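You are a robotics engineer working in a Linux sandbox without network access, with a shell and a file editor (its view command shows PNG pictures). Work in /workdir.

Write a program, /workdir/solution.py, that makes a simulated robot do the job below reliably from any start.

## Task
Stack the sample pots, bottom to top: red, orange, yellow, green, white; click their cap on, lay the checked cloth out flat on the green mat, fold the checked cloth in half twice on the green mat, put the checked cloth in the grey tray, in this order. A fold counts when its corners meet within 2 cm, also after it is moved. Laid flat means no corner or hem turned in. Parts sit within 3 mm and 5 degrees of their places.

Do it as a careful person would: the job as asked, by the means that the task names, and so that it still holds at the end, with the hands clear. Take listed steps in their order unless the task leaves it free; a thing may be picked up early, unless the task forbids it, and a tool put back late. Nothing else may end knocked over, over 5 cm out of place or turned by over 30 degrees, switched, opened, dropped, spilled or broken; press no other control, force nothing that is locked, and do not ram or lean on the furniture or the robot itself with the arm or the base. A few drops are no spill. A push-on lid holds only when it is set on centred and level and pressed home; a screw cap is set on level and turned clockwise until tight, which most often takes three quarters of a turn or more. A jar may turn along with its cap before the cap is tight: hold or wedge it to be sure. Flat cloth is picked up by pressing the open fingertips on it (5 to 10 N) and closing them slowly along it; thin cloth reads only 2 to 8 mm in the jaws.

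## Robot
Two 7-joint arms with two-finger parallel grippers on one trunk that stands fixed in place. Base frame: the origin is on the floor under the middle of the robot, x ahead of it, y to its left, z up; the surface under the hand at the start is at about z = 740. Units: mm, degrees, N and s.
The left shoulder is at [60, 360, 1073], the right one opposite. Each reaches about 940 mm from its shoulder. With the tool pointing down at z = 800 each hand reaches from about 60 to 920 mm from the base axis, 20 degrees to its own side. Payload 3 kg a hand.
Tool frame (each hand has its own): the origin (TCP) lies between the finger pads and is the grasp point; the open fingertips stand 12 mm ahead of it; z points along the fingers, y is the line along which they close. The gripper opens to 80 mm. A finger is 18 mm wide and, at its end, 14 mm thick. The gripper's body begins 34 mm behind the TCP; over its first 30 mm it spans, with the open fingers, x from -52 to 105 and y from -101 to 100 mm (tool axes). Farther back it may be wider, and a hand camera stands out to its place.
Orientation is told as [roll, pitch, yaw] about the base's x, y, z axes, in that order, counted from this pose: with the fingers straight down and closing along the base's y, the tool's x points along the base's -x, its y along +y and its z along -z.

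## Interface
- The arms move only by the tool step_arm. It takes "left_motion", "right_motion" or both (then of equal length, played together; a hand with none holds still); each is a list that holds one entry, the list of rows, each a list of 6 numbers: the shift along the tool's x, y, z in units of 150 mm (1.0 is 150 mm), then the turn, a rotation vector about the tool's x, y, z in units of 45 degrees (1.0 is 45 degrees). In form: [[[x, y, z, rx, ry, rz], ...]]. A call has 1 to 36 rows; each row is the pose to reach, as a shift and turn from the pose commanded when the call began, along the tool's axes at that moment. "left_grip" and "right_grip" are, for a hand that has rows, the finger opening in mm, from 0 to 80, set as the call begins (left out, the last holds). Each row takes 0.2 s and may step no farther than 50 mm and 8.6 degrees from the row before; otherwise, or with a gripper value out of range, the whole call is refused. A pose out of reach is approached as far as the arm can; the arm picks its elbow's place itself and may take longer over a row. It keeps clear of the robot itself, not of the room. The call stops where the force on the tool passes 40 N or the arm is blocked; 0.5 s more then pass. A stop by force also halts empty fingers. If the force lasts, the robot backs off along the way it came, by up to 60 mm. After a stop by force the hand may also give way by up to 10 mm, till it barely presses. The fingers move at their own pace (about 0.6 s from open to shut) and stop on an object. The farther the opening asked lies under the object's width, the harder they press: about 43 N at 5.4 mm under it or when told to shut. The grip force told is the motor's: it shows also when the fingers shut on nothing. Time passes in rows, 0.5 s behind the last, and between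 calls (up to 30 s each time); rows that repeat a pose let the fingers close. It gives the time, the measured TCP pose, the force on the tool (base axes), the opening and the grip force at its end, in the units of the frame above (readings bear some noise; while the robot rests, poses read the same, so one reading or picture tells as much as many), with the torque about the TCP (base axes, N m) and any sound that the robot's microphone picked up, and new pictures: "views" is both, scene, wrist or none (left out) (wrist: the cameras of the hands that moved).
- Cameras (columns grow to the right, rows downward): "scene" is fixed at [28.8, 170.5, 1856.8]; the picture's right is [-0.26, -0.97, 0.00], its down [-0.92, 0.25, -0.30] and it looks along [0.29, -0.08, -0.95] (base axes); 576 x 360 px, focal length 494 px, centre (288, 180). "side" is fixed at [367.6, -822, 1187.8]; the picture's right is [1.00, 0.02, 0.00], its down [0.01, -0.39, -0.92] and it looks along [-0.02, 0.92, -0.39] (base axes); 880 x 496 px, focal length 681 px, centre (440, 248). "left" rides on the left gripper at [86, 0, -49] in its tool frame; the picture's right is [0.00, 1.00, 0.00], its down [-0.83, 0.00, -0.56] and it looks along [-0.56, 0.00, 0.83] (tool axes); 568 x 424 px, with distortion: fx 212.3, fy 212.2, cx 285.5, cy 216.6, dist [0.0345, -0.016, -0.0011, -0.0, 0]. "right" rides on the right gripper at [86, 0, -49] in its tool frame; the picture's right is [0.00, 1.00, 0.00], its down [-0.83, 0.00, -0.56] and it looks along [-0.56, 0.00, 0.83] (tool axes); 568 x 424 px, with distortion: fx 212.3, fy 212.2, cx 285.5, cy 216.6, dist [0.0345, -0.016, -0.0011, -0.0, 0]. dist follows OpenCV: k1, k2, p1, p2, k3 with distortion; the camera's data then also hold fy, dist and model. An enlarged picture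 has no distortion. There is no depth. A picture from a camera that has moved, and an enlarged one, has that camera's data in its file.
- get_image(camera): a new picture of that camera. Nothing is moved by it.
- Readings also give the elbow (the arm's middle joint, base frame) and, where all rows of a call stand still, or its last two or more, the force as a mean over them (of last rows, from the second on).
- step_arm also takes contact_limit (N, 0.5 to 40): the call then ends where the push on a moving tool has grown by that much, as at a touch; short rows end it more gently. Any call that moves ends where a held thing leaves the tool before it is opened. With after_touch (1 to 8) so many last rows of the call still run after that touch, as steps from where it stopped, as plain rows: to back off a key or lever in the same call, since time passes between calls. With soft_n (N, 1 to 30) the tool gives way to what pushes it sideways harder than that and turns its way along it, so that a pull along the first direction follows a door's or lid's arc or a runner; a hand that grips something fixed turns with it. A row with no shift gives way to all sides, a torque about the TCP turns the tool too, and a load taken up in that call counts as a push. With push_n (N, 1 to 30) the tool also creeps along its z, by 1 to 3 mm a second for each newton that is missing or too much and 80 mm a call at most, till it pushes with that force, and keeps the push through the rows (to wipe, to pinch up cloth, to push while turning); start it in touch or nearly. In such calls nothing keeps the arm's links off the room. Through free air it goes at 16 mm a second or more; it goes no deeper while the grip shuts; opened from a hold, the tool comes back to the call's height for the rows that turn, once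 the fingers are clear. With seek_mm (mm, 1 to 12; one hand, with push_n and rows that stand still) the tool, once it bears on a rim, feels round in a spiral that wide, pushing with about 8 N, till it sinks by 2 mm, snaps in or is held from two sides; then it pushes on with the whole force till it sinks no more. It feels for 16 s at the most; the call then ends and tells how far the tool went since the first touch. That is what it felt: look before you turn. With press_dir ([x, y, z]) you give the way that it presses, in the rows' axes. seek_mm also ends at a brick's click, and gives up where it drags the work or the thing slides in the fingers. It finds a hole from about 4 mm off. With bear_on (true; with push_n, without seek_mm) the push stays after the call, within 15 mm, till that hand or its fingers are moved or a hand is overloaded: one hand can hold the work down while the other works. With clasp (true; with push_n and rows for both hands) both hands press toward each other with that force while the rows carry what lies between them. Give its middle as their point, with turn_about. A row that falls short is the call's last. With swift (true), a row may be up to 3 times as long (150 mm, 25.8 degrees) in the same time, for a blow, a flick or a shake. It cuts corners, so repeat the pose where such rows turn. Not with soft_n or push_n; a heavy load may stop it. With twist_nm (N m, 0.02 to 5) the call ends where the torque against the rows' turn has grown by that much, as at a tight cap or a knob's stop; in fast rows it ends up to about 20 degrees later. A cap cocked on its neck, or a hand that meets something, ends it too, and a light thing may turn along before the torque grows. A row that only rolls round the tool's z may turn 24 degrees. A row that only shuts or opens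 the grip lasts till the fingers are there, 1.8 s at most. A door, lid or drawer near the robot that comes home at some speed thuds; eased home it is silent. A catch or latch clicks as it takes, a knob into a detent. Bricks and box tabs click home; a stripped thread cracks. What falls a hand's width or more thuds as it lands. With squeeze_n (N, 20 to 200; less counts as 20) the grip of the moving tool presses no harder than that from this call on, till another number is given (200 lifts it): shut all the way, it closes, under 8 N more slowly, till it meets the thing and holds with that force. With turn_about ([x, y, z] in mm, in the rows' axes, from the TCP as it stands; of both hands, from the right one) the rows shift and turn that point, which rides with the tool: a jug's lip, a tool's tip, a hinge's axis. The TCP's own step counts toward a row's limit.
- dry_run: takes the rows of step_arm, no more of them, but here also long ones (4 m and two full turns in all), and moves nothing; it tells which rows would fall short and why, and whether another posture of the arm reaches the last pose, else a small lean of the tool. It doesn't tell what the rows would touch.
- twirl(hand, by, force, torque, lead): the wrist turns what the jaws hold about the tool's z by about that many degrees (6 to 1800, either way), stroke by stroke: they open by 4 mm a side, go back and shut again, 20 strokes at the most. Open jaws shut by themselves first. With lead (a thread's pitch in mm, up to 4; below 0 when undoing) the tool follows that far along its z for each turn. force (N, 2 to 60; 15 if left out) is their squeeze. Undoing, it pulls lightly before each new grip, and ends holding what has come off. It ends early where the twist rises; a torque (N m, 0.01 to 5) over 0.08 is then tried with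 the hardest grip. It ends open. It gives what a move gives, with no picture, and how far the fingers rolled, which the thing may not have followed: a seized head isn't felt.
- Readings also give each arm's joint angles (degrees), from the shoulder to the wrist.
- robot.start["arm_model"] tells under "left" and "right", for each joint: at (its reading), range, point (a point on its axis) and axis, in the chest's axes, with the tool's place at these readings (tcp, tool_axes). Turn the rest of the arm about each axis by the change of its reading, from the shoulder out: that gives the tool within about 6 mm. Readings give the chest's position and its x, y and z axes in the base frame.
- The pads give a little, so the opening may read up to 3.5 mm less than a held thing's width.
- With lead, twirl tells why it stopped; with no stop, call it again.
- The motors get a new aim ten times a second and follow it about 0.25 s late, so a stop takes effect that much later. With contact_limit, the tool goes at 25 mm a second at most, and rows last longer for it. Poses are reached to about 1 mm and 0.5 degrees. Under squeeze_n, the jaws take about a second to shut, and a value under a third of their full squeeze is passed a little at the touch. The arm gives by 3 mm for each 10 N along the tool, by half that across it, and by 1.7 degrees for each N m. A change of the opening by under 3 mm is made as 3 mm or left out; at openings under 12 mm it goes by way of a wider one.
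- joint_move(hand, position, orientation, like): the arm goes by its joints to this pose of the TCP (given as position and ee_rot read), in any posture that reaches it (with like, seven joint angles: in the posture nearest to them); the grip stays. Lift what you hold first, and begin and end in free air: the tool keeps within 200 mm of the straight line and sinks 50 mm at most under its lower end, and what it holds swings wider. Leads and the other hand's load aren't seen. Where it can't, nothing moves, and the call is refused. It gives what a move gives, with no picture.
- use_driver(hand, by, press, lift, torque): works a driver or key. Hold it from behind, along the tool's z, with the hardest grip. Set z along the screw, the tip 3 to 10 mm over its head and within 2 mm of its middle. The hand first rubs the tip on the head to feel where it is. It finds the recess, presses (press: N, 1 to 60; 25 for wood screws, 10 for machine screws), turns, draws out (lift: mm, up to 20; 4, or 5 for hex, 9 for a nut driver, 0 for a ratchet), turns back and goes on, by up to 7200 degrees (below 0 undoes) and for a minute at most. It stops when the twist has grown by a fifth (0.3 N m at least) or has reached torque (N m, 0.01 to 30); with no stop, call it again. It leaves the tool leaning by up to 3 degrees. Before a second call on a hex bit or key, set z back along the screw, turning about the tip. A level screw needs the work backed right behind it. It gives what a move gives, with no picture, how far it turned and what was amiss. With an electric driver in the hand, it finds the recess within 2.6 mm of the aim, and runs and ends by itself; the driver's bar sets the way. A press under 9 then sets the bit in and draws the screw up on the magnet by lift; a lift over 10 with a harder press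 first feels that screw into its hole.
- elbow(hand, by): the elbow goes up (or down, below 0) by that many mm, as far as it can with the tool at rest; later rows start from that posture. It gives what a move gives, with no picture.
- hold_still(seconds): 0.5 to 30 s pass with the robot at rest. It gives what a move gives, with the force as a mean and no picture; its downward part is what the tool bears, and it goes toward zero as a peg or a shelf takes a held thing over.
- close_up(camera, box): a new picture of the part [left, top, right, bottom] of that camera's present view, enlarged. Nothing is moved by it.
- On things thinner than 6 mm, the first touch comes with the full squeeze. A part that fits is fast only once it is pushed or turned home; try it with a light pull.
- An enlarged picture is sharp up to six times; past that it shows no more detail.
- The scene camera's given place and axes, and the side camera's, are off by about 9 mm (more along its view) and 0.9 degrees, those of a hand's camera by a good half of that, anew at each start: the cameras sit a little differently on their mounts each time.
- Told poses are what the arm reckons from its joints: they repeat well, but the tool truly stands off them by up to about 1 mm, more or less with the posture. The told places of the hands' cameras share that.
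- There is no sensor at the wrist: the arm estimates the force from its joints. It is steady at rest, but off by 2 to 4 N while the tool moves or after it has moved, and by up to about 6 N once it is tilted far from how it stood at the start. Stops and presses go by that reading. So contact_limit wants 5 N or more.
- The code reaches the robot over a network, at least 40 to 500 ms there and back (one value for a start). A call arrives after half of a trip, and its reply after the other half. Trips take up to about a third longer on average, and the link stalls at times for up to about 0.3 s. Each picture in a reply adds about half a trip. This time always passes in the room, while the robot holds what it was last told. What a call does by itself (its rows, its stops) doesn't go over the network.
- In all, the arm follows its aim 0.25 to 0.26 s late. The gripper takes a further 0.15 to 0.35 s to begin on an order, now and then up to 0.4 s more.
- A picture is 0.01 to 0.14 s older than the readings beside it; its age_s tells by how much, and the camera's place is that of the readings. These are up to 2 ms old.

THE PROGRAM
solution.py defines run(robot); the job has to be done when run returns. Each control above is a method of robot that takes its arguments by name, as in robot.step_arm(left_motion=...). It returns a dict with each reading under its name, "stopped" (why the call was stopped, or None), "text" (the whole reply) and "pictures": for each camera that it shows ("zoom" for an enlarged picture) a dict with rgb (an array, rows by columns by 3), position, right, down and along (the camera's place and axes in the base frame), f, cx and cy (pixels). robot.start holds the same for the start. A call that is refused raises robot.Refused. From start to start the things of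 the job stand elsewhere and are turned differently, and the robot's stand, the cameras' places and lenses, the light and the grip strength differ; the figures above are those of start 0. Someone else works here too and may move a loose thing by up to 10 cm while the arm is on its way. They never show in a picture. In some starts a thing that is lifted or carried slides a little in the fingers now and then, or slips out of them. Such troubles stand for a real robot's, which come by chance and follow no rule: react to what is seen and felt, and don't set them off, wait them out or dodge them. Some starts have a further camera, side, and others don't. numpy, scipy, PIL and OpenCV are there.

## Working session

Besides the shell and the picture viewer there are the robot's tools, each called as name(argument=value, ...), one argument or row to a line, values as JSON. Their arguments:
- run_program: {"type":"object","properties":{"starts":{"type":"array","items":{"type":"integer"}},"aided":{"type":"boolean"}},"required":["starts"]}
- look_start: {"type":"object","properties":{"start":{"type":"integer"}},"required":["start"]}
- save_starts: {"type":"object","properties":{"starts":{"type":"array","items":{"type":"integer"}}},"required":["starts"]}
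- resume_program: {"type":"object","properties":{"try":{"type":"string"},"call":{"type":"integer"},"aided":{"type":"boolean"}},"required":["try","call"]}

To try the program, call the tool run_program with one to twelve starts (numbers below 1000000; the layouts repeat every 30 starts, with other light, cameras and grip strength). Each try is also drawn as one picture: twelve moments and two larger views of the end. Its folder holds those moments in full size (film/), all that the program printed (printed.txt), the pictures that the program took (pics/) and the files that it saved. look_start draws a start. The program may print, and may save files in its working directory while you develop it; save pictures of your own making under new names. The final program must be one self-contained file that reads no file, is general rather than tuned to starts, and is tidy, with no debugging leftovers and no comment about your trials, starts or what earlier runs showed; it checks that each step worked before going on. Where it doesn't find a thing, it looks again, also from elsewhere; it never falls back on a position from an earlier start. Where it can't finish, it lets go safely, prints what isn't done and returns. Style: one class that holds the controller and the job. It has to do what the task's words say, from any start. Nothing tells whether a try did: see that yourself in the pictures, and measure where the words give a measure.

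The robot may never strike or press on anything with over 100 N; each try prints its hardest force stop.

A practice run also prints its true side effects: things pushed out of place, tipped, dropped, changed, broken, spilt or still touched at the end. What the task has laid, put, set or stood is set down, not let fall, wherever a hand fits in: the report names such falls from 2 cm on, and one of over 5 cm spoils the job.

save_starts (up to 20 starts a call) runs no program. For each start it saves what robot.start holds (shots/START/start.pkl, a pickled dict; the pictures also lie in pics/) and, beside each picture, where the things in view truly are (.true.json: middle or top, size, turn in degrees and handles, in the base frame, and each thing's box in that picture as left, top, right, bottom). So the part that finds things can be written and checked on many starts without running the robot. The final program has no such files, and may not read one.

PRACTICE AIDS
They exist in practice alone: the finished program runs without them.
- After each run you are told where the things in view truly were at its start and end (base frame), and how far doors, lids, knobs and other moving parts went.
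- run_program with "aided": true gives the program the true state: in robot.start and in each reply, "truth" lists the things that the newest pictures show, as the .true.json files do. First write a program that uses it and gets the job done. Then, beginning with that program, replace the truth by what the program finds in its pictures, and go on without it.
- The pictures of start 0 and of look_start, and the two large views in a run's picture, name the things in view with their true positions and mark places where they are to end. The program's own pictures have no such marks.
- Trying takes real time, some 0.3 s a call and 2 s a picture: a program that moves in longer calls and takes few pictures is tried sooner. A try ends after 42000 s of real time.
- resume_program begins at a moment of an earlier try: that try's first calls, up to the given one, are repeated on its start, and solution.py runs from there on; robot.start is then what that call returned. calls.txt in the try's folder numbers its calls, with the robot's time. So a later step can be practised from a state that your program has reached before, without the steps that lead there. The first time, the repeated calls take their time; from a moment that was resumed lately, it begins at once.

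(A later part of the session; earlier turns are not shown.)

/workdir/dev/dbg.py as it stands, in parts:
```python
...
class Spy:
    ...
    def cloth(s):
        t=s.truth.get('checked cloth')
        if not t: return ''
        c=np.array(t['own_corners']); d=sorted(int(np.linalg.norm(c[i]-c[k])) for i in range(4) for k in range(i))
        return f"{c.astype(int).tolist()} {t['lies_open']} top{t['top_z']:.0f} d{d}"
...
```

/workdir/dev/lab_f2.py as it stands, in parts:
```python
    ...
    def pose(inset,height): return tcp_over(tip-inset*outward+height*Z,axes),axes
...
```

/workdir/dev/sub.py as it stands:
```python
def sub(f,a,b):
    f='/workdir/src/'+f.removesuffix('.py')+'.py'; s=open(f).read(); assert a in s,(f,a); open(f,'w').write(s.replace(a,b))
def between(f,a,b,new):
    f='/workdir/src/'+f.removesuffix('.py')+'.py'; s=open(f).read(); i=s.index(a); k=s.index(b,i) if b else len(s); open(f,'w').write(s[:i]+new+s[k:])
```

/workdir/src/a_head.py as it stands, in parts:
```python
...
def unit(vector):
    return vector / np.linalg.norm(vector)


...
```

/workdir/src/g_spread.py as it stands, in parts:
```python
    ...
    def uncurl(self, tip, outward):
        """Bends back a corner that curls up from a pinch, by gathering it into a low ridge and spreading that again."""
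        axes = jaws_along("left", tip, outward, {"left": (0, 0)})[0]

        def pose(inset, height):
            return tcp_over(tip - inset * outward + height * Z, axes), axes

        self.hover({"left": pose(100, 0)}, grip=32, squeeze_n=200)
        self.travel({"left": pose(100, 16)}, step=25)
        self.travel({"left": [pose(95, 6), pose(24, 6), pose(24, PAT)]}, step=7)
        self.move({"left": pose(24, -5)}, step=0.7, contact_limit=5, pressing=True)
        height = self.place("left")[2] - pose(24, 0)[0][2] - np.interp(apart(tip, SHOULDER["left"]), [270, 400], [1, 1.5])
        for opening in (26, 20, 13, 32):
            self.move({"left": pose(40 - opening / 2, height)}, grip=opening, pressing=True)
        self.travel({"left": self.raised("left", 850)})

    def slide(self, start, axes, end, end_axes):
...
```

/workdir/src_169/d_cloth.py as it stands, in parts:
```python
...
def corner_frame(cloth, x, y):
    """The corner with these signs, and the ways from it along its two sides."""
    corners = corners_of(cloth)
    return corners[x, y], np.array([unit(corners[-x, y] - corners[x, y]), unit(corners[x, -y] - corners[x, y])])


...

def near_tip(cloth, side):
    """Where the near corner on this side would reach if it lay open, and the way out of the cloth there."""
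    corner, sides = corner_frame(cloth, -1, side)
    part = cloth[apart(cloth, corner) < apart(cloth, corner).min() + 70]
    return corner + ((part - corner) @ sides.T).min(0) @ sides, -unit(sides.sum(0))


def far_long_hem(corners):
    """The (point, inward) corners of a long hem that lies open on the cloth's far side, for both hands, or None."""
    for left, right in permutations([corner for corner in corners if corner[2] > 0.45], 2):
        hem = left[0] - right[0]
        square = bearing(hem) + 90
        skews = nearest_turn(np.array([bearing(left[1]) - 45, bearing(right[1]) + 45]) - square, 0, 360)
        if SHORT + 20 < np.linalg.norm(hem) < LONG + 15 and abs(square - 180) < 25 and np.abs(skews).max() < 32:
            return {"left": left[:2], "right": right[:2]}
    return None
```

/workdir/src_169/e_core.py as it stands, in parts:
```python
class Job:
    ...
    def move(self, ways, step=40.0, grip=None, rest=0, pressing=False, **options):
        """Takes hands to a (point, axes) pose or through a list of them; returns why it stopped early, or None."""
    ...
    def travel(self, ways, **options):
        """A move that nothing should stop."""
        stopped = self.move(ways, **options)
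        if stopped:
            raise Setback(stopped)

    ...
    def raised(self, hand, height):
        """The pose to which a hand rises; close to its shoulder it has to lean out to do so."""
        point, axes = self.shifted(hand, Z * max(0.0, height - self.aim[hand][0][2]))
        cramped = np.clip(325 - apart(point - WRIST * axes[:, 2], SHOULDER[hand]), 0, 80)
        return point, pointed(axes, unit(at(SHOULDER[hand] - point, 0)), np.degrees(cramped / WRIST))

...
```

```bash
cd /workdir && cat src/h_fold.py src/z_run.py; cat dev/lab_4.py; cat dev/mk.sh dev/v.sh dev/sub.py dev/mock.py
```

```text
    # Folding and putting away

    def take_crease(self, poses, width, ajar=None):
        """Gathers the cloth under these poses into a ridge, and eases the jaws to free what is caught under the tips."""
        for _ in range(3):
            self.hover(poses, grip=width, squeeze_n=200)
            self.gather({hand: (*pose, 0 * X) for hand, pose in poses.items()}, width, ajar=ajar)
            shut = {hand: pose for hand, pose in poses.items() if hand != ajar}
            self.set_grip(shut, 0, rest=3, pressing=True)
            self.move({hand: (point + 6 * Z, axes) for hand, (point, axes) in shut.items()}, squeeze_n=200)
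            for hand in shut:
                self.regrip(hand)
            if all(map(self.holds_cloth, shut)):
                return
            poses = {hand: pose for hand, pose in poses.items() if not self.holds_cloth(hand)}
        raise Setback("the cloth could not be pinched up")

    def catch_ridge(self, poses, spot, across):
        """Draws the right hand's ridge across the cloth, and closes the left hand on it where it rises at this spot.

        Pressing there gathers the upper layer alone; the lower one follows it into the jaws only while the cloth
        slides over the mat. Returns how far the cloth was drawn.
        """
        def flanks(picture, middle):
            return np.array([stripe_phase(picture, middle + 62 * way + 5 * Z, -way) for way in (along, -along)])

        def draw(**options):
            shifts = {"left": np.clip(np.diff(drawn_in) / 2, -8, 8) * along + 14 * Z, "right": (22 + pull / 3) * Z}
            self.travel({hand: (point + shifts[hand] - pull * across, axes) for hand, (point, axes) in poses.items()},
                        step=6, **options)

        along = np.cross(across, Z)
        flat, drawn_in, pull = flanks(self.view, spot), np.zeros(2), 0
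        draw()
        for opening in 5 * [44.0] + [37.0, 31.0, 25.0, 19.0, 13.0]:
            if opening < 44 or drawn_in.sum() < 22:
                pull += 8
                draw(left_grip=opening)
                drawn_in = check_shift(flanks(self.picture("left"), spot - pull * across), flat, np.maximum(drawn_in, 10))
        self.travel({"left": self.shifted("left", -4 * Z)})
        self.set_grip(["left"], 0, rest=3)
        if self.opening("left") < TWO_LAYERS:
            raise Setback("the ridge did not reach the left hand")
        return -pull * across

    def hang_and_trail(self, poses, hang, angle, goal):
        """Lifts the crease that was taken at these poses until both halves hang together, and lays them at the goal.

        The halves hang down this far, and the crease faces along the angle. They are drawn up over the table's near
        edge, so that no corner is set down on its tip and tucked under.
        """
        middle, spin = at(np.mean([point for point, _ in poses.values()], axis=0), TABLE), turn(-angle * Z)

        def through(*stations):
            return {hand: [(at((x, goal[1]), TABLE + height) + spin @ (point - middle), pointed(spin @ axes, -X, lean))
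                           for x, height, lean in stations] for hand, (point, axes) in poses.items()}

        beyond = TABLE_EDGE - 25
        self.carry({hand: (point + (hang + 30) * Z, axes) for hand, (point, axes) in poses.items()}, step=20)
        self.carry(through((400, hang + 30, 25), (beyond, hang + 20, 45), (beyond, hang - 55, 45)), step=25, rest=2)
        self.carry(through((goal[0] - hang, hang - 55, 40), (goal[0], 20, 27)), step=15)
        self.set_grip(poses, 22)
        self.move(through((goal[0] + 25, 45, 27)), step=5, grip=22)
        self.let_go(*poses)
        self.park("right")
        self.folds, self.smoothings = self.folds + 1, 0

    def fold_first(self, cloth):
        """The near hem may be wavy, so its middle is told by the stripe that runs to it from the far hem's middle."""
        self.phases = {signs: check_phases(self.view, *corner_frame(cloth, *signs)) for signs in ((-1, 1), (1, 1))}
        corners, angle = corners_of(cloth), lie_of(cloth)[1]
        far, near = ((corners[x, 1] + corners[x, -1]) / 2 - 19 * x * heading(angle) for x in (1, -1))
        along = heading(angle + 90)
        far = stripe_border(self.view, far, along)
        near = near + check_shift(*(stripe_phase(self.view, spot, along) for spot in (near, far))) * along
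        angle = bearing(far - near)
        poses = {hand: (tcp_over(spot, tool()), tool(angle)) for hand, spot in zip(HANDS, (far, near))}
        goal = at((495, self.lane - 20), TABLE)
        self.take_crease(poses, 42)
        self.hang_and_trail(poses, LONG / 2 - 20, angle - 90, goal + (LONG / 4 - 30) * X)
        self.slide(goal, tool(), goal, tool(-70))

    def fold_second(self, cloth):
        """The crease is so short that the hands have to lean apart."""
        corners = corners_of(cloth)
        free, joined = ((corners[1, y] + corners[-1, y]) / 2 for y in (1, -1))
        across, angle = unit(free - joined), bearing(free - joined) - 90
        free, joined = (stripe_border(self.view, spot, heading(angle)) for spot in (free - 16 * across, joined + 18 * across))
        grips = {"left": (free, tool(angle - 90, -12)), "right": (joined - 10 * across, tool(angle + 90, -7))}
        poses = {hand: (tcp_over(*grip), grip[1]) for hand, grip in grips.items()}
        self.take_crease(poses, 46, ajar="left")
        shift = self.catch_ridge(poses, grips["left"][0], across)
        self.hang_and_trail({hand: (point + shift, axes) for hand, (point, axes) in poses.items()}, SHORT / 2 - 20, angle,
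                            at((490, max(self.by_tray[1], 150)), TABLE))

    @property
    def by_tray(self):
        """Where the folded cloth lies before it goes into the tray."""
        return at((self.tray[0][0] - 170, max(self.tray[0][1] + 272, self.mat[1] - 168)), TABLE)

    def corners_meet(self, cloth, slack):
        """Whether the corners of the top layer are as good as at those of the folded cloth's outline."""
        frames = {signs: corner_frame(cloth, *signs) for signs in list(self.phases)[:3 - self.folds]}
        return all(shortfall(self.view, corner + 6 * self.folds * Z, sides, self.phases[signs]) < slack
                   for signs, (corner, sides) in frames.items())

    def put_in_tray(self, cloth):
        """Takes the cloth where both folds meet, so that no layer can slide, and trails it over the rim."""
        self.park("left")
        self.locate_tray()
        corners = corners_of(cloth)
        inward = unit(corners[-1, 1] - corners[1, -1])
        self.pinch({"right": (corners[1, -1], inward)}, LAYING, 34, roll=2.5)
        middle, angle, _ = self.tray
        end = at(middle - 93 * heading(angle + 124), TABLE + TRAY_FLOOR + 20)

        def over_tray(*stations):
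            return [(end + before * heading(angle + 136) + height * Z, tool(angle + 45)) for before, height in stations]

        lift = [self.shifted("right", 15 * inward + 50 * Z), self.shifted("right", 80 * Z)]
        self.carry({"right": lift + over_tray((225, 72))}, step=15)
        self.carry({"right": over_tray((120, 72), (65, 55), (25, 36), (-16, 26), (0, 0))}, step=8)
        self.set_grip(["right"], 34)
        self.move({"right": over_tray((0, 24), (-20, 28), (-20, 120))}, step=10, grip=34)

    def cloth_in_tray(self):
        """The cloth, which lies in the tray or over its rim."""
        floor = at(self.tray[0], TABLE + TRAY_FLOOR)
        for station in ([-25, 100, 290], [60, -20, 300]):
            self.travel({"right": [self.raised("right", 990), (floor + station, tool(0, 15))]}, grip=80)
            cloth = self.see_cloth("right", floor)
            if cloth is not None and outside(cloth, *self.tray).min() < -40:
                return dyed_part(self.view, cloth, self.tray[1])
        raise Setback("the cloth was not found")

    def take_from_tray(self, cloth):
        inner = cloth[outside(cloth, *self.tray) < outside(cloth, *self.tray).min() + 30].mean(0)
        spot = self.tray[0] + np.clip(inner - self.tray[0], -55, 55)
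        point = tcp_over(at(spot, TABLE + TRAY_FLOOR), tool())
        self.take_crease({"right": (point, tool())}, 70)
        self.carry({"right": self.raised("right", 1180)}, step=20)
        self.put_down()
        self.park("right")

    def check_tray(self):
        """Tells whether the cloth lies folded in the tray; if it is there but not so, it goes back on the mat."""
        self.put_down()
        self.park("left")
        cloth = self.cloth_in_tray()
        corner, sides = corner_frame(cloth, -1, 1)
        if self.folds == 2 and outside(corner, *self.tray) < 5:
            off_wall = max(0, outside(corner, *self.tray) + 14) * sides.sum(0)
            self.smooth("right", corner + off_wall + TRAY_FLOOR * Z, -unit(sides.sum(0)), 14)
            cloth = self.cloth_in_tray()
            if self.lies_stowed(cloth):
                return True
        self.folds = 0
        self.take_from_tray(cloth)
        return False

    def lies_stowed(self, cloth):
        return (measures(cloth, (190, 160), (226, 200), 0.35) and self.corners_meet(cloth, 14)
                and outside(cloth, *self.tray).max() < 10)

    def tend_cloth(self):
        """Looks at the cloth and does the next thing that it needs; tells whether it then lies folded in the tray."""
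        cloth = self.overview()
        if cloth is None or np.median(outside(cloth, *self.tray)) < 0:
            return self.check_tray()
        middle, angle = lie_of(cloth)
        lane = at((490, self.lane), TABLE)
        if not self.folds:
            if self.holds_cloth("right") or not lies_flat(cloth, 7.5 if self.smoothings < 2 else 11.5):
                self.spread(cloth)
            elif apart(middle, lane) > 30 or outside(cloth, self.mat, 0, MAT).max() > 0:
                self.drag(cloth, lane)
            elif self.inspections:
                self.flatten_corners(cloth)
            else:
                self.fold_first(cloth)
        elif not measures(cloth, *FOLDED[self.folds]) or not self.corners_meet(cloth, 16):
            self.shake_out(cloth)
        elif self.folds == 1:
            self.fold_second(cloth)
        elif not self.smoothings:
            self.smoothings = 1
            self.smooth("left", corners_of(cloth)[-1, 1], heading(angle + 135), 14)
        elif apart(middle, self.by_tray) > 14 or abs(angle) > 6:
            self.drag(cloth, self.by_tray)
        else:
            self.put_in_tray(cloth)
            return self.check_tray()
        return False

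    def fold_cloth(self):
        for _ in range(STEPS):
            try:
                if self.tend_cloth():
                    return
            except Setback:
                self.clear_hands()
        raise GiveUp("the cloth did not come to lie as it should")

    # The whole job

    def clear_hands(self):
        self.put_down()
        for hand in HANDS[::-1]:
            self.move({hand: self.berth(hand)})
            self.untwist(hand)

    def run(self):
        to_do = ["stacking and capping the pots", "laying out and folding the cloth, and putting it in the tray"]
        try:
            self.get_bearings()
            for step in (self.stack_pots, self.fold_cloth):
                step()
                self.clear_hands()
                del to_do[0]
        except (GiveUp, Setback, self.robot.Refused) as reason:
            print(f"Stopped, because {reason}. Not done: {'; '.join(to_do)}.")
            self.clear_hands()


def run(robot):
    Job(robot).run()
def seen_tip(cloth,side,plus=2):
    corner,sides=corner_frame(cloth,-1,side); out=-unit(sides.sum(0))
    line=cloth[np.abs((cloth-corner)@np.cross(Z,out))<4]
    return corner+(((line-corner)@out).max()+plus)*out,out
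def state(j,tag):
    c=j.overview(); corner,sides=corner_frame(c,-1,1); t=np.array(j.robot.truth['checked cloth']['own_corners']); t=t[apart(t,corner).argmin()]
    log('R',tag,'node',t,'short',round((t-corner)@unit(sides.sum(0))-4),'dent',round(apart(c,corner).min(),1))
    g=level_grid(corner+25*sides.sum(0),(60,60),.5); cv2.imwrite(f'{j.robot.n:03d}_{tag}.png',colours_at(j.view,g)[0][::-1,::-1,::-1])
    return c
def unc(j,tag,plus=2,opens=(26,20,13,32),depth=None,stroke=True,pitch=0):
    tip,outward=seen_tip(j.c,1,plus)
    axes=jaws_along("left",tip,outward,{"left":(0,pitch)})[0]
    def pose(inset,height): return tcp_over(tip-inset*outward+height*Z,axes),axes
    j.hover({"left":pose(100,0)},grip=32,squeeze_n=200) 
    if stroke:
        j.travel({'left':pose(100,16)}); j.move({"left":[pose(95,6),pose(24,6),pose(24,PAT)]},step=7)
    else:
        j.travel({'left':pose(8,26)}); j.move({"left":[pose(24,PAT)]},step=5)
    j.move({"left":pose(24,-5)},step=0.7,contact_limit=5,pressing=True)
    height=j.place("left")[2]-pose(24,0)[0][2]-(depth or np.interp(apart(tip, SHOULDER["left"]), [270, 400], [1, 1.5])); s=[]
    for o in opens:
        r=j.move({"left":pose(40-o/2,height)},grip=o,pressing=True)
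        m=re.search(r'limit at (\d+)',r or ''); s.append('F'+m.group(1) if m else '%.0f'%j.state['left_force'][2])
        if o==min(opens): jaws(j,f'r{o}','left',(205,200,365,330))
    j.move({"left":j.raised('left',850)}); log('R',tag,tip,*s); j.c=state(j,tag)
def away(j,by):
    j.drag(j.c,lie_of(j.c)[0]+at(by,0)); j.c=state(j,'dragged')
# usage: sh dev/mk.sh <<EOF  (run function on stdin)
cd /workdir; cat src/[a-y]_*.py dev/dbg.py - > solution.py; python3 -m py_compile solution.py && rm -rf __pycache__
# usage: v.sh labfile statedir 'python line'
cd /workdir; (cat dev/$1.py; sh dev/hd.sh runs/$2; echo "    $3") | sh dev/mk.sh
def sub(f,a,b):
    f='/workdir/src/'+f.removesuffix('.py')+'.py'; s=open(f).read(); assert a in s,(f,a); open(f,'w').write(s.replace(a,b))
def between(f,a,b,new):
    f='/workdir/src/'+f.removesuffix('.py')+'.py'; s=open(f).read(); i=s.index(a); k=s.index(b,i) if b else len(s); open(f,'w').write(s[:i]+new+s[k:])
import os,sys,pickle,glob
src=open('/workdir/solution.py').read(); os.makedirs('/tmp/mock',exist_ok=True); os.chdir('/tmp/mock'); os.system('rm -f /tmp/mock/*'); exec(src)
class R:
    Refused=KeyError
    def __init__(s,pic):
        s.pic=pic; s.start={'time_s':1.,'text':'','stopped':None}
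        for h in HANDS: s.start.update({h+'_position':[500,300*SIDE[h],1000],h+'_ee_rot':[0,0,0],h+'_force':[0,0,0],h+'_opening':80,h+'_gripper_force':30,h+'_joint angles':[0]*7})
        s.s=dict(s.start)
    def step_arm(s,**k):
        for h in HANDS:
            if h+'_motion' in k:
                r=np.array(k[h+'_motion'][0][-1]); ro,pi,ya=s.s[h+'_ee_rot']; A=tool(ya,pi,ro)
                s.s[h+'_position']=list(np.array(s.s[h+'_position'])+A@r[:3]*150); B=A@turn(r[3:]*45)@np.diag([-1.,1,-1])
                s.s[h+'_ee_rot']=list(Rotation.from_matrix(B).as_euler('xyz',degrees=True))
            if h+'_grip' in k: assert h+'_motion' in k; s.s[h+'_opening']=max(4,round(k[h+'_grip'],1))
        return dict(s.s)
    def get_image(s,camera): return {'pictures':{camera:s.pic}}
    def close_up(s,camera,box): return {'pictures':{'zoom':s.pic}}
def job(run,n):
    num=lambda f:int(f.split('/')[-1].split('_')[0])
    f=max((f for f in glob.glob(f'/workdir/runs/{run}/*see_cloth.pkl') if num(f)<=n+2),key=num); pic,_,mat,_=pickle.load(open(f,'rb'))
    j=Job(Spy(R(pic))); j.mat=mat; j.tray=(mat+[75,-440,30],0,TRAY); return j,j.see_cloth('left',mat)
exec(sys.argv[1]); os.system('cut -c1-170 log.txt')
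```

```bash
cd /workdir && cp -r src src_180 && python3 - <<'E'
exec(open('dev/sub.py').read())
between('d_cloth','def near_tip','def far_long_hem','''def near_tip(cloth, side):
    """How far the near corner on this side reaches along its diagonal, and the way out of the cloth there."""
    corner, sides = corner_frame(cloth, -1, side)
    outward = -unit(sides.sum(0))
    diagonal = cloth[np.abs((cloth - corner) @ np.cross(Z, outward)) < 4]
    return corner + (np.max((diagonal - corner) @ outward, initial=-60) + 2) * outward, outward


''')
sub('g_spread','''            self.move({"left": pose(40 - opening / 2, height)}, grip=opening, pressing=True)
        self.travel({"left": self.raised("left", 850)})
''','''            if "limit" in (self.move({"left": pose(40 - opening / 2, height)}, grip=opening, pressing=True) or ""):
                break
        self.travel({"left": self.raised("left", 850)})
''')
E
cat dev/dbg.py dev/hd.sh; cat src/c_pots.py src/f_pots.py; ls dev; ls runs | tail -20
```

```text
# ---- development only
import builtins, pickle, time, re, traceback, sys
np.set_printoptions(precision=1,suppress=True,linewidth=200)
def log(*a):
    with open('log.txt','a') as f: builtins.print(*a,file=f)
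class Spy:
    def __init__(s,r):
        s.r=r; s.start=r.start; s.Refused=r.Refused; s.truth={}; s.n=0; s.t=0; s.note(r.start)
    def note(s,o):
        for t in o.get('truth') or []: s.truth[t['name']+('_top' if 'top' in t else '')]=t
    def cloth(s):
        t=s.truth.get('checked cloth')
        if not t: return ''
        c=np.array(t['own_corners']); d=sorted(int(np.linalg.norm(c[i]-c[k])) for i in range(4) for k in range(i))
        return f"{c.astype(int).tolist()} {t['lies_open']} top{t['top_z']:.0f} d{d}"
    def __getattr__(s,name):
        def f(**k):
            o=getattr(s.r,name)(**k); s.n+=1; s.note(o)
            fr=sys._getframe(1); names=[]
            while fr and len(names)<2:
                if fr.f_code.co_name not in('move','travel','set_grip','<dictcomp>','<listcomp>','w'): names.append(fr.f_code.co_name)
                fr=fr.f_back
            if 'left_position' in o and name!='dry_run':
                s.t=o['time_s']
                hs=[h for h in HANDS if h+'_motion' in k or k.get('hand')==h]
                ex=[l for l in o['text'].split('\n') if not l.startswith(('left_','right_','time_s','chest','left joints','right joints'))]
                ex=re.sub(r'the force on the tool changed by as much.*|; the commanded pose is now the measured one|\(the readings are from after the stop\)|approached as far as the arm can|stops so far[^N]*N','',' '.join(ex))
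                log(f"#{s.n} {o['time_s']} {'<'.join(names)}",*[f"{h[0]}{np.array(o[h+'_position'])} {np.array(o[h+'_ee_rot'])} F{o[h+'_force'][2]} o{o[h+"_opening"]} g{o[h+"_gripper_force"]:.0f} j3={o[h+'_joint angles'][2]:.0f}" for h in hs],ex)
            return o
        return f
def keep(job,name,obj):
    pickle.dump((obj,dict(job.robot.truth),job.mat,{h:job.pose(h) for h in HANDS}),open(f'{job.robot.n:03d}_{name}.pkl','wb'))
_picture=Job.picture
def picture(self,hand,box=None):
    p=_picture(self,hand,box); self.first=getattr(self,"first",None) or p; keep(self,sys._getframe(1).f_code.co_name,p); return p
Job.picture=picture
def shot(j,name,p,half,cam='side'):
    pic=j.robot.start['pictures'].get(cam) if 'pictures' in j.robot.start else None
    if pic is None:
        try: pic=list(j.robot.get_image(camera=cam)['pictures'].values())[0]; j.robot.start.setdefault('pictures',{})[cam]=pic
        except Exception: return
    (u,v),_=project(pic,p); r=half*pic['f']/((p-pic['position'])@np.array(pic['along'])); hh,ww=pic['rgb'].shape[:2]
    o=j.robot.close_up(camera=cam,box=[int(max(0,u-r)),int(max(0,v-r)),int(min(ww,u+r)),int(min(hh,v+r))])
    cv2.imwrite(f'{j.robot.n:03d}_{name}.png',list(o['pictures'].values())[0]['rgb'][...,::-1]); log('shot',name,j.robot.cloth())
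def jaws(j,name,h,box=(225,190,345,290)):
    o=j.robot.close_up(camera=h,box=list(box)); cv2.imwrite(f'{j.robot.n:03d}_{name}.png',o['pictures']['zoom']['rgb'][...,::-1])
def peek(j,name):
    if j.robot.truth:
        h=min(HANDS,key=lambda h:j.place(h)[2]); o=j.robot.get_image(camera=h); cv2.imwrite(f'{j.robot.n:03d}_{name}.png',o['pictures'][h]['rgb'][...,::-1]); log('peek',name,j.place(h).astype(int),j.robot.cloth())

def spy_on(name,before=None,after=None):
    f=getattr(Job,name)
    def w(self,*a,**k):
        if before: before(self,*a,**k)
        r=f(self,*a,**k)
        if after: after(self,r,*a,**k)
        return r
    setattr(Job,name,w)
def tell(j,cloth,tag='cloth'):
    if cloth is None: log(tag,0,'none',j.robot.cloth())
    else: log(tag, round(len(cloth)/LONG/SHORT,3), sides_of(cloth).T.ravel().astype(int), round(len(cloth)/sides_of(cloth).mean(0).prod(),3), [int(d[0]) for d in dents_of(cloth)[:3]], j.robot.cloth())
for n in 'take_second_corner shake_out fling_by_corners smooth drag fold_first fold_second put_in_tray take_from_tray fold_cloth'.split():
    spy_on(n,lambda j,*a,n=n,**k:log('DO',n))
spy_on('lay_by_hem',lambda j,hem:log('DO','lay' if far_long_hem(j.corners) else 'tips'))
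spy_on('see_cloth',after=lambda j,r,*a:tell(j,r))
spy_on('cloth_in_tray',after=lambda j,r:tell(j,r,'intray'))
spy_on('stretch',after=lambda j,r,*a:log('span',r))
spy_on('edge_shift',after=lambda j,r,h,e,i:log('edge',h,round(r@i,1)))
spy_on('lower_part',after=lambda j,r,*a:log('short',round(r,1)))
spy_on('sight',after=lambda j,r,n,top,a,**k:log('sight',n,r[0]-top,round(r[1],1)))
spy_on('click_cap',after=lambda j,r,*a:log('click',r))
spy_on('check_tray',after=lambda j,r:log('DONE' if r else 'REDO',j.robot.t))
spy_on('get_bearings',after=lambda j,r:log('STATE',f"j.mat=np.array({j.mat.round(2).tolist()}); j.mount={{h:np.array(v) for h,v in { {h:v.round(3).tolist() for h,v in j.mount.items()} }.items()}}"))
spy_on('locate_tray',after=lambda j,r:log('STATE',f"j.tray=(np.array({j.tray[0].round(1).tolist()}),{j.tray[1]},TRAY)"))
LIMIT=1e9
def overdue(j):
    if j.robot.t>LIMIT: raise GiveUp('practice time is over')
spy_on('tend_cloth',overdue)
Setback.__init__=lambda s,m:(log('SETBACK',m),Exception.__init__(s,m))[1]
GiveUp.__init__=lambda s,m:(log('GIVEUP',m),Exception.__init__(s,m))[1]
_cs=check_shift
def check_shift(p,r,about=0):
    o=_cs(p,r,about)
    if sys._getframe(1).f_code.co_name in ('catch_ridge','fold_first'): log('drawn',o)
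    return o
_sf=shortfall
def shortfall(*a):
    o=_sf(*a); log('shortfall',round(o,1)); return o
spy_on('pinch',lambda j,e,h,*a,**k:h is CASTING and len(e)==2 and log('DO','swap'))
spy_on('hang_and_trail',lambda j,*a:(log('jaws',j.opening('left'),j.opening('right')),peek(j,'pinched')))
spy_on('carry',after=lambda j,r,*a,**k:k.get('step')==25 and peek(j,'hang'))
def vary(**choices):
    def pick(j,*a):
        rng=np.random.default_rng(int(j.robot.t*10))
        for k,v in choices.items(): globals()[k]=v[rng.integers(len(v))]; log('jaws',k,globals()[k])
    return pick

spy_on('catch_ridge',lambda j,*a:jaws(j,'r','right',(165,200,405,380)),lambda j,*a:jaws(j,'l','left',(165,200,405,380)))
spy_on('uncurl',lambda j,t,o:log('DO','u',t))
Job.cloth_in_tray0=Job.cloth_in_tray
spy_on('flatten_corners',lambda j,*a:log('DO','insp'))
def second_view(j,r):
    if r is None or j.folds!=2: return
    c,s=corner_frame(r,-1,1); out=-unit(s.sum(0))
    j.move({'right':(c+30*out+95*Z,tool(bearing(-out),-8))}); keep(j,'second_view',_picture(j,'right',[205,140,365,290])); j.move({'right':j.raised('right',950)})
# usage: hd.sh run_dir : the first lines of run() for resuming it
echo 'def run(robot):'; echo '    j=Job(Spy(robot))'; grep STATE $1/log.txt | head -2 | sed 's/STATE/   /'
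# Pots and cap

def looks_of(picture, top):
    """How red and how blue the rim round a top is, and 1 if its middle is black, else 0."""
    round_it = np.array([heading(angle) for angle in range(0, 360, 6)])
    middle, rim, beside = np.log(colours_at(picture, top + np.array([12, 24.3, 34])[:, None, None] * round_it)[0] + 6.0)
    red, _, blue = np.median(rim - rim[:, [1]], axis=0)
    return np.array([red, blue, np.median(middle.max(1)) < np.percentile(beside[:, 1], 70) - 0.15])


def find_rims(picture, middle, reach):
    """The round tops of a pot's size on the level of the middle, the clearest first."""
    grid = level_grid(middle, np.add(reach, POT_RADIUS + 4))
    rgb, seen = colours_at(picture, grid)
    offset = np.arange(-30, 31)[None, :] + 1j * np.arange(-30, 31)[:, None]
    ring = np.exp(2j * np.angle(offset) - (np.abs(offset) - POT_RADIUS) ** 2)
    match = match_edges(edge_field(rgb, 0.8, 0.03) * seen, ring)
    peaks = (match > 0.62) & (match == ndimage.maximum_filter(match, 61))
    return list(grid[peaks][np.argsort(-match[peaks])])


def find_parts(picture, middle, reach):
    """The top and the looks of each pot, and of the cap, that stands on the level of the middle."""
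    for height in (POT_HEIGHT, CAP_HEIGHT):
        for top in find_rims(picture, middle + height * Z, reach):
            looks = looks_of(picture, top)
            if looks[2] == (height == CAP_HEIGHT):
                yield top, looks


def name_parts(parts, names):
    """Gives these names to the parts whose looks suit them best when all are taken together."""
    if not parts:
        return {}
    misfit = np.array([[np.linalg.norm(looks - PARTS[name]) for _, looks in parts] for name in names])
    return {names[row]: parts[col][0] for row, col in zip(*optimize.linear_sum_assignment(np.minimum(misfit, 0.5) ** 2))
            if misfit[row, col] < 0.5}


def find_toppled(picture, tray):
    """The top of a pot that lies on its side in the tray, told by its bright rim, and the bearing of its foot."""
    grid = level_grid(at(tray[0], TABLE + TRAY_FLOOR + 1.7 * POT_RADIUS), TRAY / 2 + 30)
    light = np.log(colours_at(picture, grid)[0] + 6.0)
    bright = np.clip((light - np.median(light, axis=(0, 1))).max(-1), 0, 0.7) * (outside(grid, *tray) < -3)
    best, clearest = None, 0.2
    for angle in range(0, 360, 4):
        def mean_in(x, y, *size):
            within = outside(level_grid(0 * Z, (42, 42)) @ turn(angle * Z), x * X + y * Y, 0, np.array(size)) < 0
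            return correlate(bright, within / within.sum())

        ground = np.max([mean_in(-5, 0, 6, 46), mean_in(4, 33, 7, 10), mean_in(4, -33, 7, 10)], axis=0)
        match = mean_in(4, 0, 7, 48) - ground + 0.3 * (mean_in(22, 0, 20, 36) - ground)
        if match.max() > clearest:
            best, clearest = (at(grid[peak(match)], TABLE + TRAY_FLOOR + POT_RADIUS), angle), match.max()
    return best


def fit_rim(picture, name, top, reach):
    """The shift of a top, within this reach, at which the visible edges of its rim fit the picture best."""
    out = np.array([heading(angle) for angle in range(0, 360, 8)])
    facing = (out @ (picture["position"] - top) > POT_RADIUS)[:, None]
    if name == "cap":
        points = POT_RADIUS * out - np.where(facing, 11, 3) * Z
    else:
        points = np.r_[POT_RADIUS * out - 8 * facing * Z, 22.5 * out - 6 * ~facing * Z]
    points = top + np.stack([points, points + 0.01 * np.cross(Z, points)])
    field = edge_field(picture["rgb"], 1.2, 0.02)
    scale = picture["f"] / np.linalg.norm(picture["position"] - top)
    best, spans = np.zeros(3), np.array(reach, float)
    for _ in range(6):
        smooth = ndimage.gaussian_filter(field, max(1.0, scale * spans[0] / 8))
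        steps = np.meshgrid(*(np.linspace(-span, span, 7) if span else [0] for span in spans))
        tries = best + np.stack(steps, -1).reshape(-1, 3)
        pixels = project(picture, points[:, None] + tries[:, None])[0]
        found = ndimage.map_coordinates(smooth, [pixels[0, ..., 1], pixels[0, ..., 0]], order=1)
        clearness = -(found * np.exp(-2j * np.angle((pixels[1] - pixels[0]) @ [1, 1j]))).real.mean(1)
        best, spans = tries[clearness.argmax()], spans / 2
    return best


    # The pots

    def survey(self, *offsets):
        """Brings the right hand's camera over one place after the other, given from the mat, and yields them."""
        for offset in offsets:
            middle = self.mat + at(offset, 0)
            self.travel({"right": [self.raised("right", 990), (middle + [60, -20, 300], tool(0, 28))]}, grip=80)
            self.untwist("right")
            yield middle

    def locate_tray(self):
        for middle in self.survey((100, -420), (30, -380), (130, -330)):
            self.tray = find_tray(self.picture("right"), middle)
            if self.tray:
                return
        raise GiveUp("the grey tray was not found")

    def locate_parts(self, names):
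        """The tops of the parts that are still loose, or None if not all of them are found."""
        parts = []
        for middle in self.survey((-80, -400), (100, -440), (-100, -200), (-160, -470), (240, -470)):
            for top, looks in find_parts(self.picture("right", [130, 20, 440, 250]), middle, (200, 260)):
                known = [other for other, _ in parts] + self.stack[:1]
                if all(np.linalg.norm((top - other)[:2]) > 45 for other in known):
                    parts.append((top + TRAY_FLOOR * Z * (outside(top, *self.tray) < 0), looks))
            tops = name_parts(parts, names)
            if len(tops) == len(names):
                return tops
        return None

    def room_round(self, points, tops):
        """How far these points are from the tray's rim and from the pots with these tops."""
        return min([np.abs(outside(points, *self.tray) + 3).min() - 3]
                   + [np.linalg.norm((points - top)[..., :2], axis=-1).min() - POT_RADIUS for top in tops])

    def sight(self, name, top, axes, grip=None):
        """Measures a top from close by, always from the same place beside it so that errors cancel.

        Returns its place on the expected level, and how much higher it seems to be.
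        """
        self.travel({"right": (top - 50 * axes[:, 0] + 70 * Z, axes)}, grip=grip)
        picture = self.picture("right", [175, 60, 395, 225])
        rims = find_rims(picture, top, (12, 12))
        if not rims or np.linalg.norm(rims[0] - top) > 12:
            raise Setback(f"the {name} part is not where it was")
        return (rims[0] + fit_rim(picture, name, rims[0], (3, 3, 0)), fit_rim(picture, name, rims[0], (4, 4, 8))[2])

    def holds_part(self):
        return abs(self.opening("right") - 2 * POT_RADIUS + 1) < 3

    def take_part(self, name, top, axes):
        """Grips a part by its rim and lifts it clear of the others; returns where the TCP is from its top."""
        self.travel({"right": [(top + 45 * Z, axes), (top + 18 * Z, axes)]}, step=25, grip=64, squeeze_n=50)
        self.travel({"right": (top + (1.0 if name == "cap" else -8.0) * Z, axes)}, step=4, contact_limit=8)
        hold = self.place("right") - top
        self.set_grip(["right"], 0, rest=3)
        if not self.holds_part():
            raise Setback(f"the {name} part is not in the jaws")
        self.travel({"right": self.shifted("right", 52 * Z)}, step=15)
        return hold - (hold @ axes[:, 1]) * axes[:, 1]

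    def lower_part(self, seat, axes):
        """Lowers the held part until it bears; returns how far above its seat the TCP then is."""
        self.travel({"right": [(at(seat, self.aim["right"][0][2]), axes), (seat + 18 * Z, axes)]}, step=20)
        aim = at(self.aim["right"][0] + seat - self.place("right"), seat[2])
        stopped = self.move({"right": [(aim + 12 * Z, axes), (aim - 8 * Z, axes)]}, step=1.5, contact_limit=6)
        if not stopped or not self.holds_part():
            raise Setback("the part did not come to bear")
        return self.place("right")[2] - seat[2]

    def release_part(self):
        for _ in range(3):
            if not self.set_grip(["right"], 66, rest=2):
                break
        self.move({"right": self.shifted("right", 50 * Z)}, step=20, grip=66)

    def carry_part(self, point, axes):
        """Carries the held part level and low, and changes its height only beside the stack."""
        here = self.aim["right"][0]
        beside = max(here, point, key=lambda end: end[0]) - 110 * X
        self.travel({"right": [(at(beside, here[2]), axes), (at(beside, point[2]), axes), (point, axes)]}, step=30)

    def set_in_tray(self, axes):
        floor = at(self.tray[0], TABLE + TRAY_FLOOR)
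        self.travel({"right": (floor + 80 * Z, axes)}, step=30)
        self.move({"right": (floor + 10 * Z, axes)}, step=2, contact_limit=6)
        self.release_part()

    def set_aside(self):
        """Sets a part that is still held down in the tray, and frees the hand."""
        with suppress(Setback):
            if self.holds_part():
                self.travel({"right": self.shifted("right", 30 * Z)}, step=15)
                self.travel({"right": self.shifted("right", at(self.tray[0] - self.place("right"), 0) / 2)}, step=30)
                return self.set_in_tray(self.aim["right"][1])
        self.release_part()

    def bring_out(self, name, top, axes):
        """Moves a part into the tray that stands so close to the shoulder that only a leaning hand can take it."""
        self.take_posture("right", ELBOW_IN)
        self.take_part(name, top, pointed(axes, axes[:, 0], np.copysign(18, axes[:, 0] @ (SHOULDER["right"] - top))))
        self.set_in_tray(self.aim["right"][1])

    def stand_up_pot(self):
        """Stands up a pot that has fallen on its side in the tray: once it is tipped past its balance, it rights itself."""
        top = self.tray[0]
        for _ in range(2):
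            self.travel({"right": (at(top + 53 * X, TABLE + 260), tool(0, 28))}, grip=66, squeeze_n=50)
            found = find_toppled(self.picture("right", [170, 85, 400, 265]), self.tray)
            if not found:
                raise Setback("not all loose pots were found")
            top, foot = found
        yaw = nearest_turn(foot, -20, 180)
        if heading(yaw) @ heading(foot) > 0:
            before, after = -18, 42
        elif (top - self.tray[0])[0] < 30:
            before, after = 30, -25
        else:
            before = after = -18  # beside the stack there is only room to bring it to the tray's middle
        grip, axes = top + 6 * heading(foot) + 2 * Z, tool(yaw, before)
        if self.stack and outside(self.stack[0], grip - 40 * heading(yaw), yaw, np.array([160, 200])) < POT_RADIUS:
            raise GiveUp("a pot lies too close to the stack")
        off_wall = np.clip((self.tray[0] - grip) @ axes[:, 1], -30, 30) * axes[:, 1]
        self.travel({"right": [(grip + 220 * Z, axes), (grip + 50 * Z, axes)]})
        self.travel({"right": [(grip + shift, axes) for shift in (16 * Z, 16 * Z + off_wall, off_wall)]},
                    step=4, contact_limit=10)
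        self.set_grip(["right"], 0, rest=3)
        self.travel({"right": self.shifted("right", 30 * Z)}, step=15)
        self.travel({"right": (at(self.tray[0], self.aim["right"][0][2]), axes)}, step=20)
        self.set_in_tray(tool(yaw, after))

    def click_cap(self, top, axes):
        """Presses on the cap with the shut fingertips, here and there, until it is heard to snap in."""
        presses = [(26, top), (35, top)] + [(35, top + 10 * heading(angle)) for angle in (180, 0, 90, 270)]
        while "snap" not in self.heard and "click" not in self.heard:
            if not presses:
                return False
            force, spot = presses.pop(0)
            self.set_grip(["right"], 0)
            self.travel({"right": (tcp_over(spot + 6 * Z, axes), axes)}, step=15)
            self.move({"right": self.shifted("right", -35 * Z)}, step=1.2, contact_limit=force)
            self.move({"right": self.shifted("right", 15 * Z)}, step=8)
        return True

    def add_part(self, names):
        """Puts the first of the loose parts on the stack, which is built behind the tray, out of the cloth's way."""
        name, stack_axes = names[0], tool(-50)
        height = CAP_HEIGHT if name == "cap" else POT_HEIGHT
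        others = self.locate_parts(names)
        if others is None:
            return self.stand_up_pot()
        home = others.pop(name)
        fingers = np.array([(x, y, 0) for x in (-9, 9) for y in (-50, -33, 33, 50)])
        home_axes = max((tool(yaw) for yaw in sorted(range(-75, 91, 15), key=abs)),
                        key=lambda axes: min(10, self.room_round(home + fingers @ axes.T, others.values())))
        if apart(home, SHOULDER["right"]) < 300:
            return self.bring_out(name, home, home_axes)
        home = self.sight(name, home, home_axes)[0]
        if self.stack:
            goal = self.stack[-1] + (height - NESTING) * Z
        else:
            sites = [self.mat + [x, y, POT_HEIGHT] for y in (-510, -400) for x in (255, 280)]
            goal = max(sites, key=lambda site: min(55, self.room_round(site, others.values())))
        hold = self.take_part(name, home, home_axes)
        self.carry_part(goal + 45 * Z, stack_axes)
        if self.stack:
            self.stack.append(self.sight("topmost", self.stack.pop(), stack_axes)[0])
            goal = at(self.stack[-1] + np.clip(self.stack[0] - self.stack[-1], -0.3, 0.3), goal[2])
        self.heard = ""
        if self.lower_part(goal + hold, stack_axes) > (4.5 if name == "cap" else 2.5) and self.stack:
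            raise Setback(f"the {name} part did not sink into its seat")
        self.release_part()
        slack = 2.5 if name != "cap" else 6 * self.click_cap(goal, stack_axes)
        top, rise = self.sight(name, goal, stack_axes, grip=66)
        if self.stack and (np.linalg.norm(top - goal) >= slack or abs(rise) > slack + 1.5):
            self.take_part(name, top, stack_axes)
            raise Setback(f"the {name} part does not sit right")
        self.stack.append(top)

    def stack_pots(self):
        self.locate_tray()
        for _ in range(3 * len(PARTS)):
            try:
                self.add_part(list(PARTS)[len(self.stack):])
            except Setback:
                self.set_aside()
            if len(self.stack) == len(PARTS):
                return
        raise GiveUp(f"the {list(PARTS)[len(self.stack)]} part could not be stacked")

L
ap.py
base0.py
bc.py
big.py
c.sh
c2.sh
c3.sh
cc.py
cl0.py
cr.py
cs.py
cu.py
cw.py
cz.py
dbg.py
dd.py
dn.py
es.py
ev.py
ev.sh
f1.py
f2.py
f3.py
f4.py
f5.py
fd.py
fg.py
fl.py
flow.py
g2.py
gg.py
h0.txt
h61.txt
h62.txt
h77.txt
h8.txt
hd.sh
ik.py
j2.py
jw.py
l.sh
lab_0.py
lab_2.py
lab_3.py
lab_4.py
lab_c.py
lab_e.py
lab_f.py
lab_f2.py
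lab_g.py
lab_h.py
lab_i.py
lab_j.py
lab_k.py
lab_n.py
lab_p.py
lab_t.py
lab_u.py
last.sh
ld.py
lg.sh
mk.sh
mock.py
mont.py
nl.py
nl2.py
nl3.py
o2.py
o3.py
op.py
ov.py
p1.py
par.py
ph.py
pin.py
pt.py
put.py
pv.py
r_all.py
r_cloth.py
r_h.py
r_p.py
r_pots.py
r_q.py
r_spread.py
r_t.py
r_two.py
r_var.py
rc.py
res.py
rows.py
sh.py
sp.py
sub.py
sv.py
t1.py
t2.py
t3.py
t4.py
t5.py
t6.py
t7.py
t8.py
t9.py
tn.py
tops.py
tr.py
trial.py
tv.py
uc.py
v.sh
v0.py
w.sh
wd.py
which.py
x.sh
z.py
172_start271
173_start276
173_start279
173_start280
173_start281
173_start282
173_start283
173_start284
173_start285
173_start286
173_start287
173_start288
173_start289
174_start3
175_start3
176_start283
177_start283
178_start283
179_start288
180_start288
```

```bash
cd /workdir && for d in runs/173_*; do echo "== $d"; grep -E "^(shortfall|DO (fold_|smooth|put_in|shake)|intray|DONE|REDO)" $d/log.txt | sed -E 's/^intray.* d\[/intray d[/' | tr '\n' ' ' | sed 's/shortfall/s/g; s/DO //g' | cut -c1-900; echo; done; cat dev/r_all.py
```

```text
== runs/173_start276
fold_cloth smooth smooth smooth fold_first s 5.5 s 7.8 fold_second shake_out smooth smooth smooth smooth smooth fold_first s 6.0 s 11.0 fold_second s 15.1 smooth s 15.2 s 15.4 put_in_tray intray d[11, 13, 16, 16, 17, 21] smooth intray d[11, 14, 16, 17, 19, 21] s 10.0 DONE 1662.5 

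== runs/173_start279
fold_cloth smooth smooth smooth smooth smooth smooth smooth smooth smooth smooth smooth smooth fold_first s 4.6 s 5.4 fold_second s 10.8 smooth s 10.5 s 10.1 put_in_tray intray d[5, 7, 9, 10, 11, 14] smooth intray d[5, 7, 8, 9, 10, 13] s 8.7 DONE 1056.4 fold_cloth intray d[5, 7, 8, 9, 10, 13] RE1118.3 smooth smooth fold_first s 4.0 s 8.9 fold_second s 8.1 smooth s 7.9 s 8.2 put_in_tray intray d[6, 8, 8, 9, 12, 13] smooth intray d[5, 6, 8, 9, 10, 12] s 4.9 DONE 1651.1 

== runs/173_start280
fold_cloth smooth smooth smooth smooth smooth smooth fold_first s 4.8 s 5.9 fold_second shake_out smooth smooth smooth smooth smooth smooth smooth smooth smooth fold_first s 7.5 s 6.7 fold_second 

== runs/173_start281
fold_cloth smooth smooth smooth smooth smooth smooth smooth smooth smooth fold_first s 7.2 s 5.7 fold_second shake_out smooth smooth smooth fold_first s 4.7 s 5.7 fold_second shake_out 

== runs/173_start282
fold_cloth smooth smooth smooth smooth smooth smooth smooth smooth smooth fold_first shake_out smooth smooth smooth fold_first s 4.4 s 4.2 fold_second shake_out 

== runs/173_start283
fold_cloth smooth smooth smooth fold_first s 5.1 s 6.0 fold_second s 9.0 smooth s 9.0 s 8.5 put_in_tray intray d[5, 6, 8, 10, 11, 11] smooth intray d[5, 6, 8, 10, 11, 11] s 5.1 DONE 721.3 fold_cloth intray d[5, 6, 8, 10, 11, 11] RE785.6 smooth smooth smooth smooth fold_first s 5.3 s 7.3 fold_second s 11.3 smooth s 11.2 s 11.2 put_in_tray intray d[5, 5, 9, 10, 13, 13] smooth intray d[5, 6, 9, 10, 12, 12] s 7.1 DONE 1250.4 fold_cloth intray d[5, 6, 9, 10, 12, 12] RE1315.1 smooth smooth smooth smooth smooth fold_first 

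== runs/173_start284
fold_cloth smooth smooth smooth smooth smooth smooth smooth smooth smooth smooth smooth smooth smooth smooth smooth fold_first s 7.1 s 5.2 fold_second shake_out 

== runs/173_start285
fold_cloth smooth smooth smooth fold_first s 7.0 s 8.1 fold_second s 15.7 smooth s 15.6 s 14.8 put_in_tray intray d[7, 7, 13, 17, 19, 19] smooth intray d[7, 7, 13, 13, 15, 16] s 11.5 DONE 961.9 fold_cloth intray d[7, 7, 13, 13, 15, 16] RE1039.8 smooth smooth smooth smooth fold_first s 4.9 s 7.1 fold_second s 13.2 smooth s 13.1 s 12.5 put_in_tray intray d[5, 10, 11, 12, 15, 16] smooth intray d[5, 9, 11, 12, 15, 15] s 10.1 DONE 1657.0 

== runs/173_start286
fold_cloth smooth smooth smooth smooth smooth fold_first s 4.7 s 5.1 fold_second s 7.2 smooth s 7.1 s 7.0 put_in_tray intray d[4, 6, 10, 17, 18, 21] smooth intray d[2, 7, 10, 14, 15, 17] s 4.0 DONE 1604.0 

== runs/173_start287
fold_cloth smooth smooth fold_first s 6.6 s 11.5 fold_second s 14.8 smooth s 14.3 s 14.5 put_in_tray intray d[7, 10, 12, 13, 16, 16] smooth intray d[8, 10, 13, 15, 16, 16] s 12.6 DONE 825.0 fold_cloth intray d[8, 10, 13, 15, 16, 16] RE904.5 fold_first shake_out 

== runs/173_start288
fold_cloth smooth smooth fold_first s 6.1 s 4.6 fold_second s 10.8 smooth s 10.9 s 9.9 put_in_tray intray d[2, 6, 8, 15, 16, 17] smooth intray d[1, 7, 8, 14, 14, 15] s 8.3 DONE 797.2 fold_cloth intray d[1, 7, 8, 14, 14, 15] RE868.8 smooth smooth smooth smooth fold_first s 9.6 s 11.5 fold_second shake_out smooth smooth smooth fold_first 

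== runs/173_start289
fold_cloth smooth fold_first s 9.9 s 3.7 fold_second s 14.2 smooth s 14.2 s 14.5 put_in_tray intray d[2, 8, 10, 16, 16, 17] smooth intray d[2, 7, 9, 15, 15, 15] s 11.7 DONE 807.8 fold_cloth intray d[2, 7, 9, 15, 15, 15] RE883.1 smooth smooth fold_first s 7.5 s 10.0 fold_second shake_out 

def run(robot):
    global LIMIT; LIMIT=1150
    Job(Spy(robot)).run()
```

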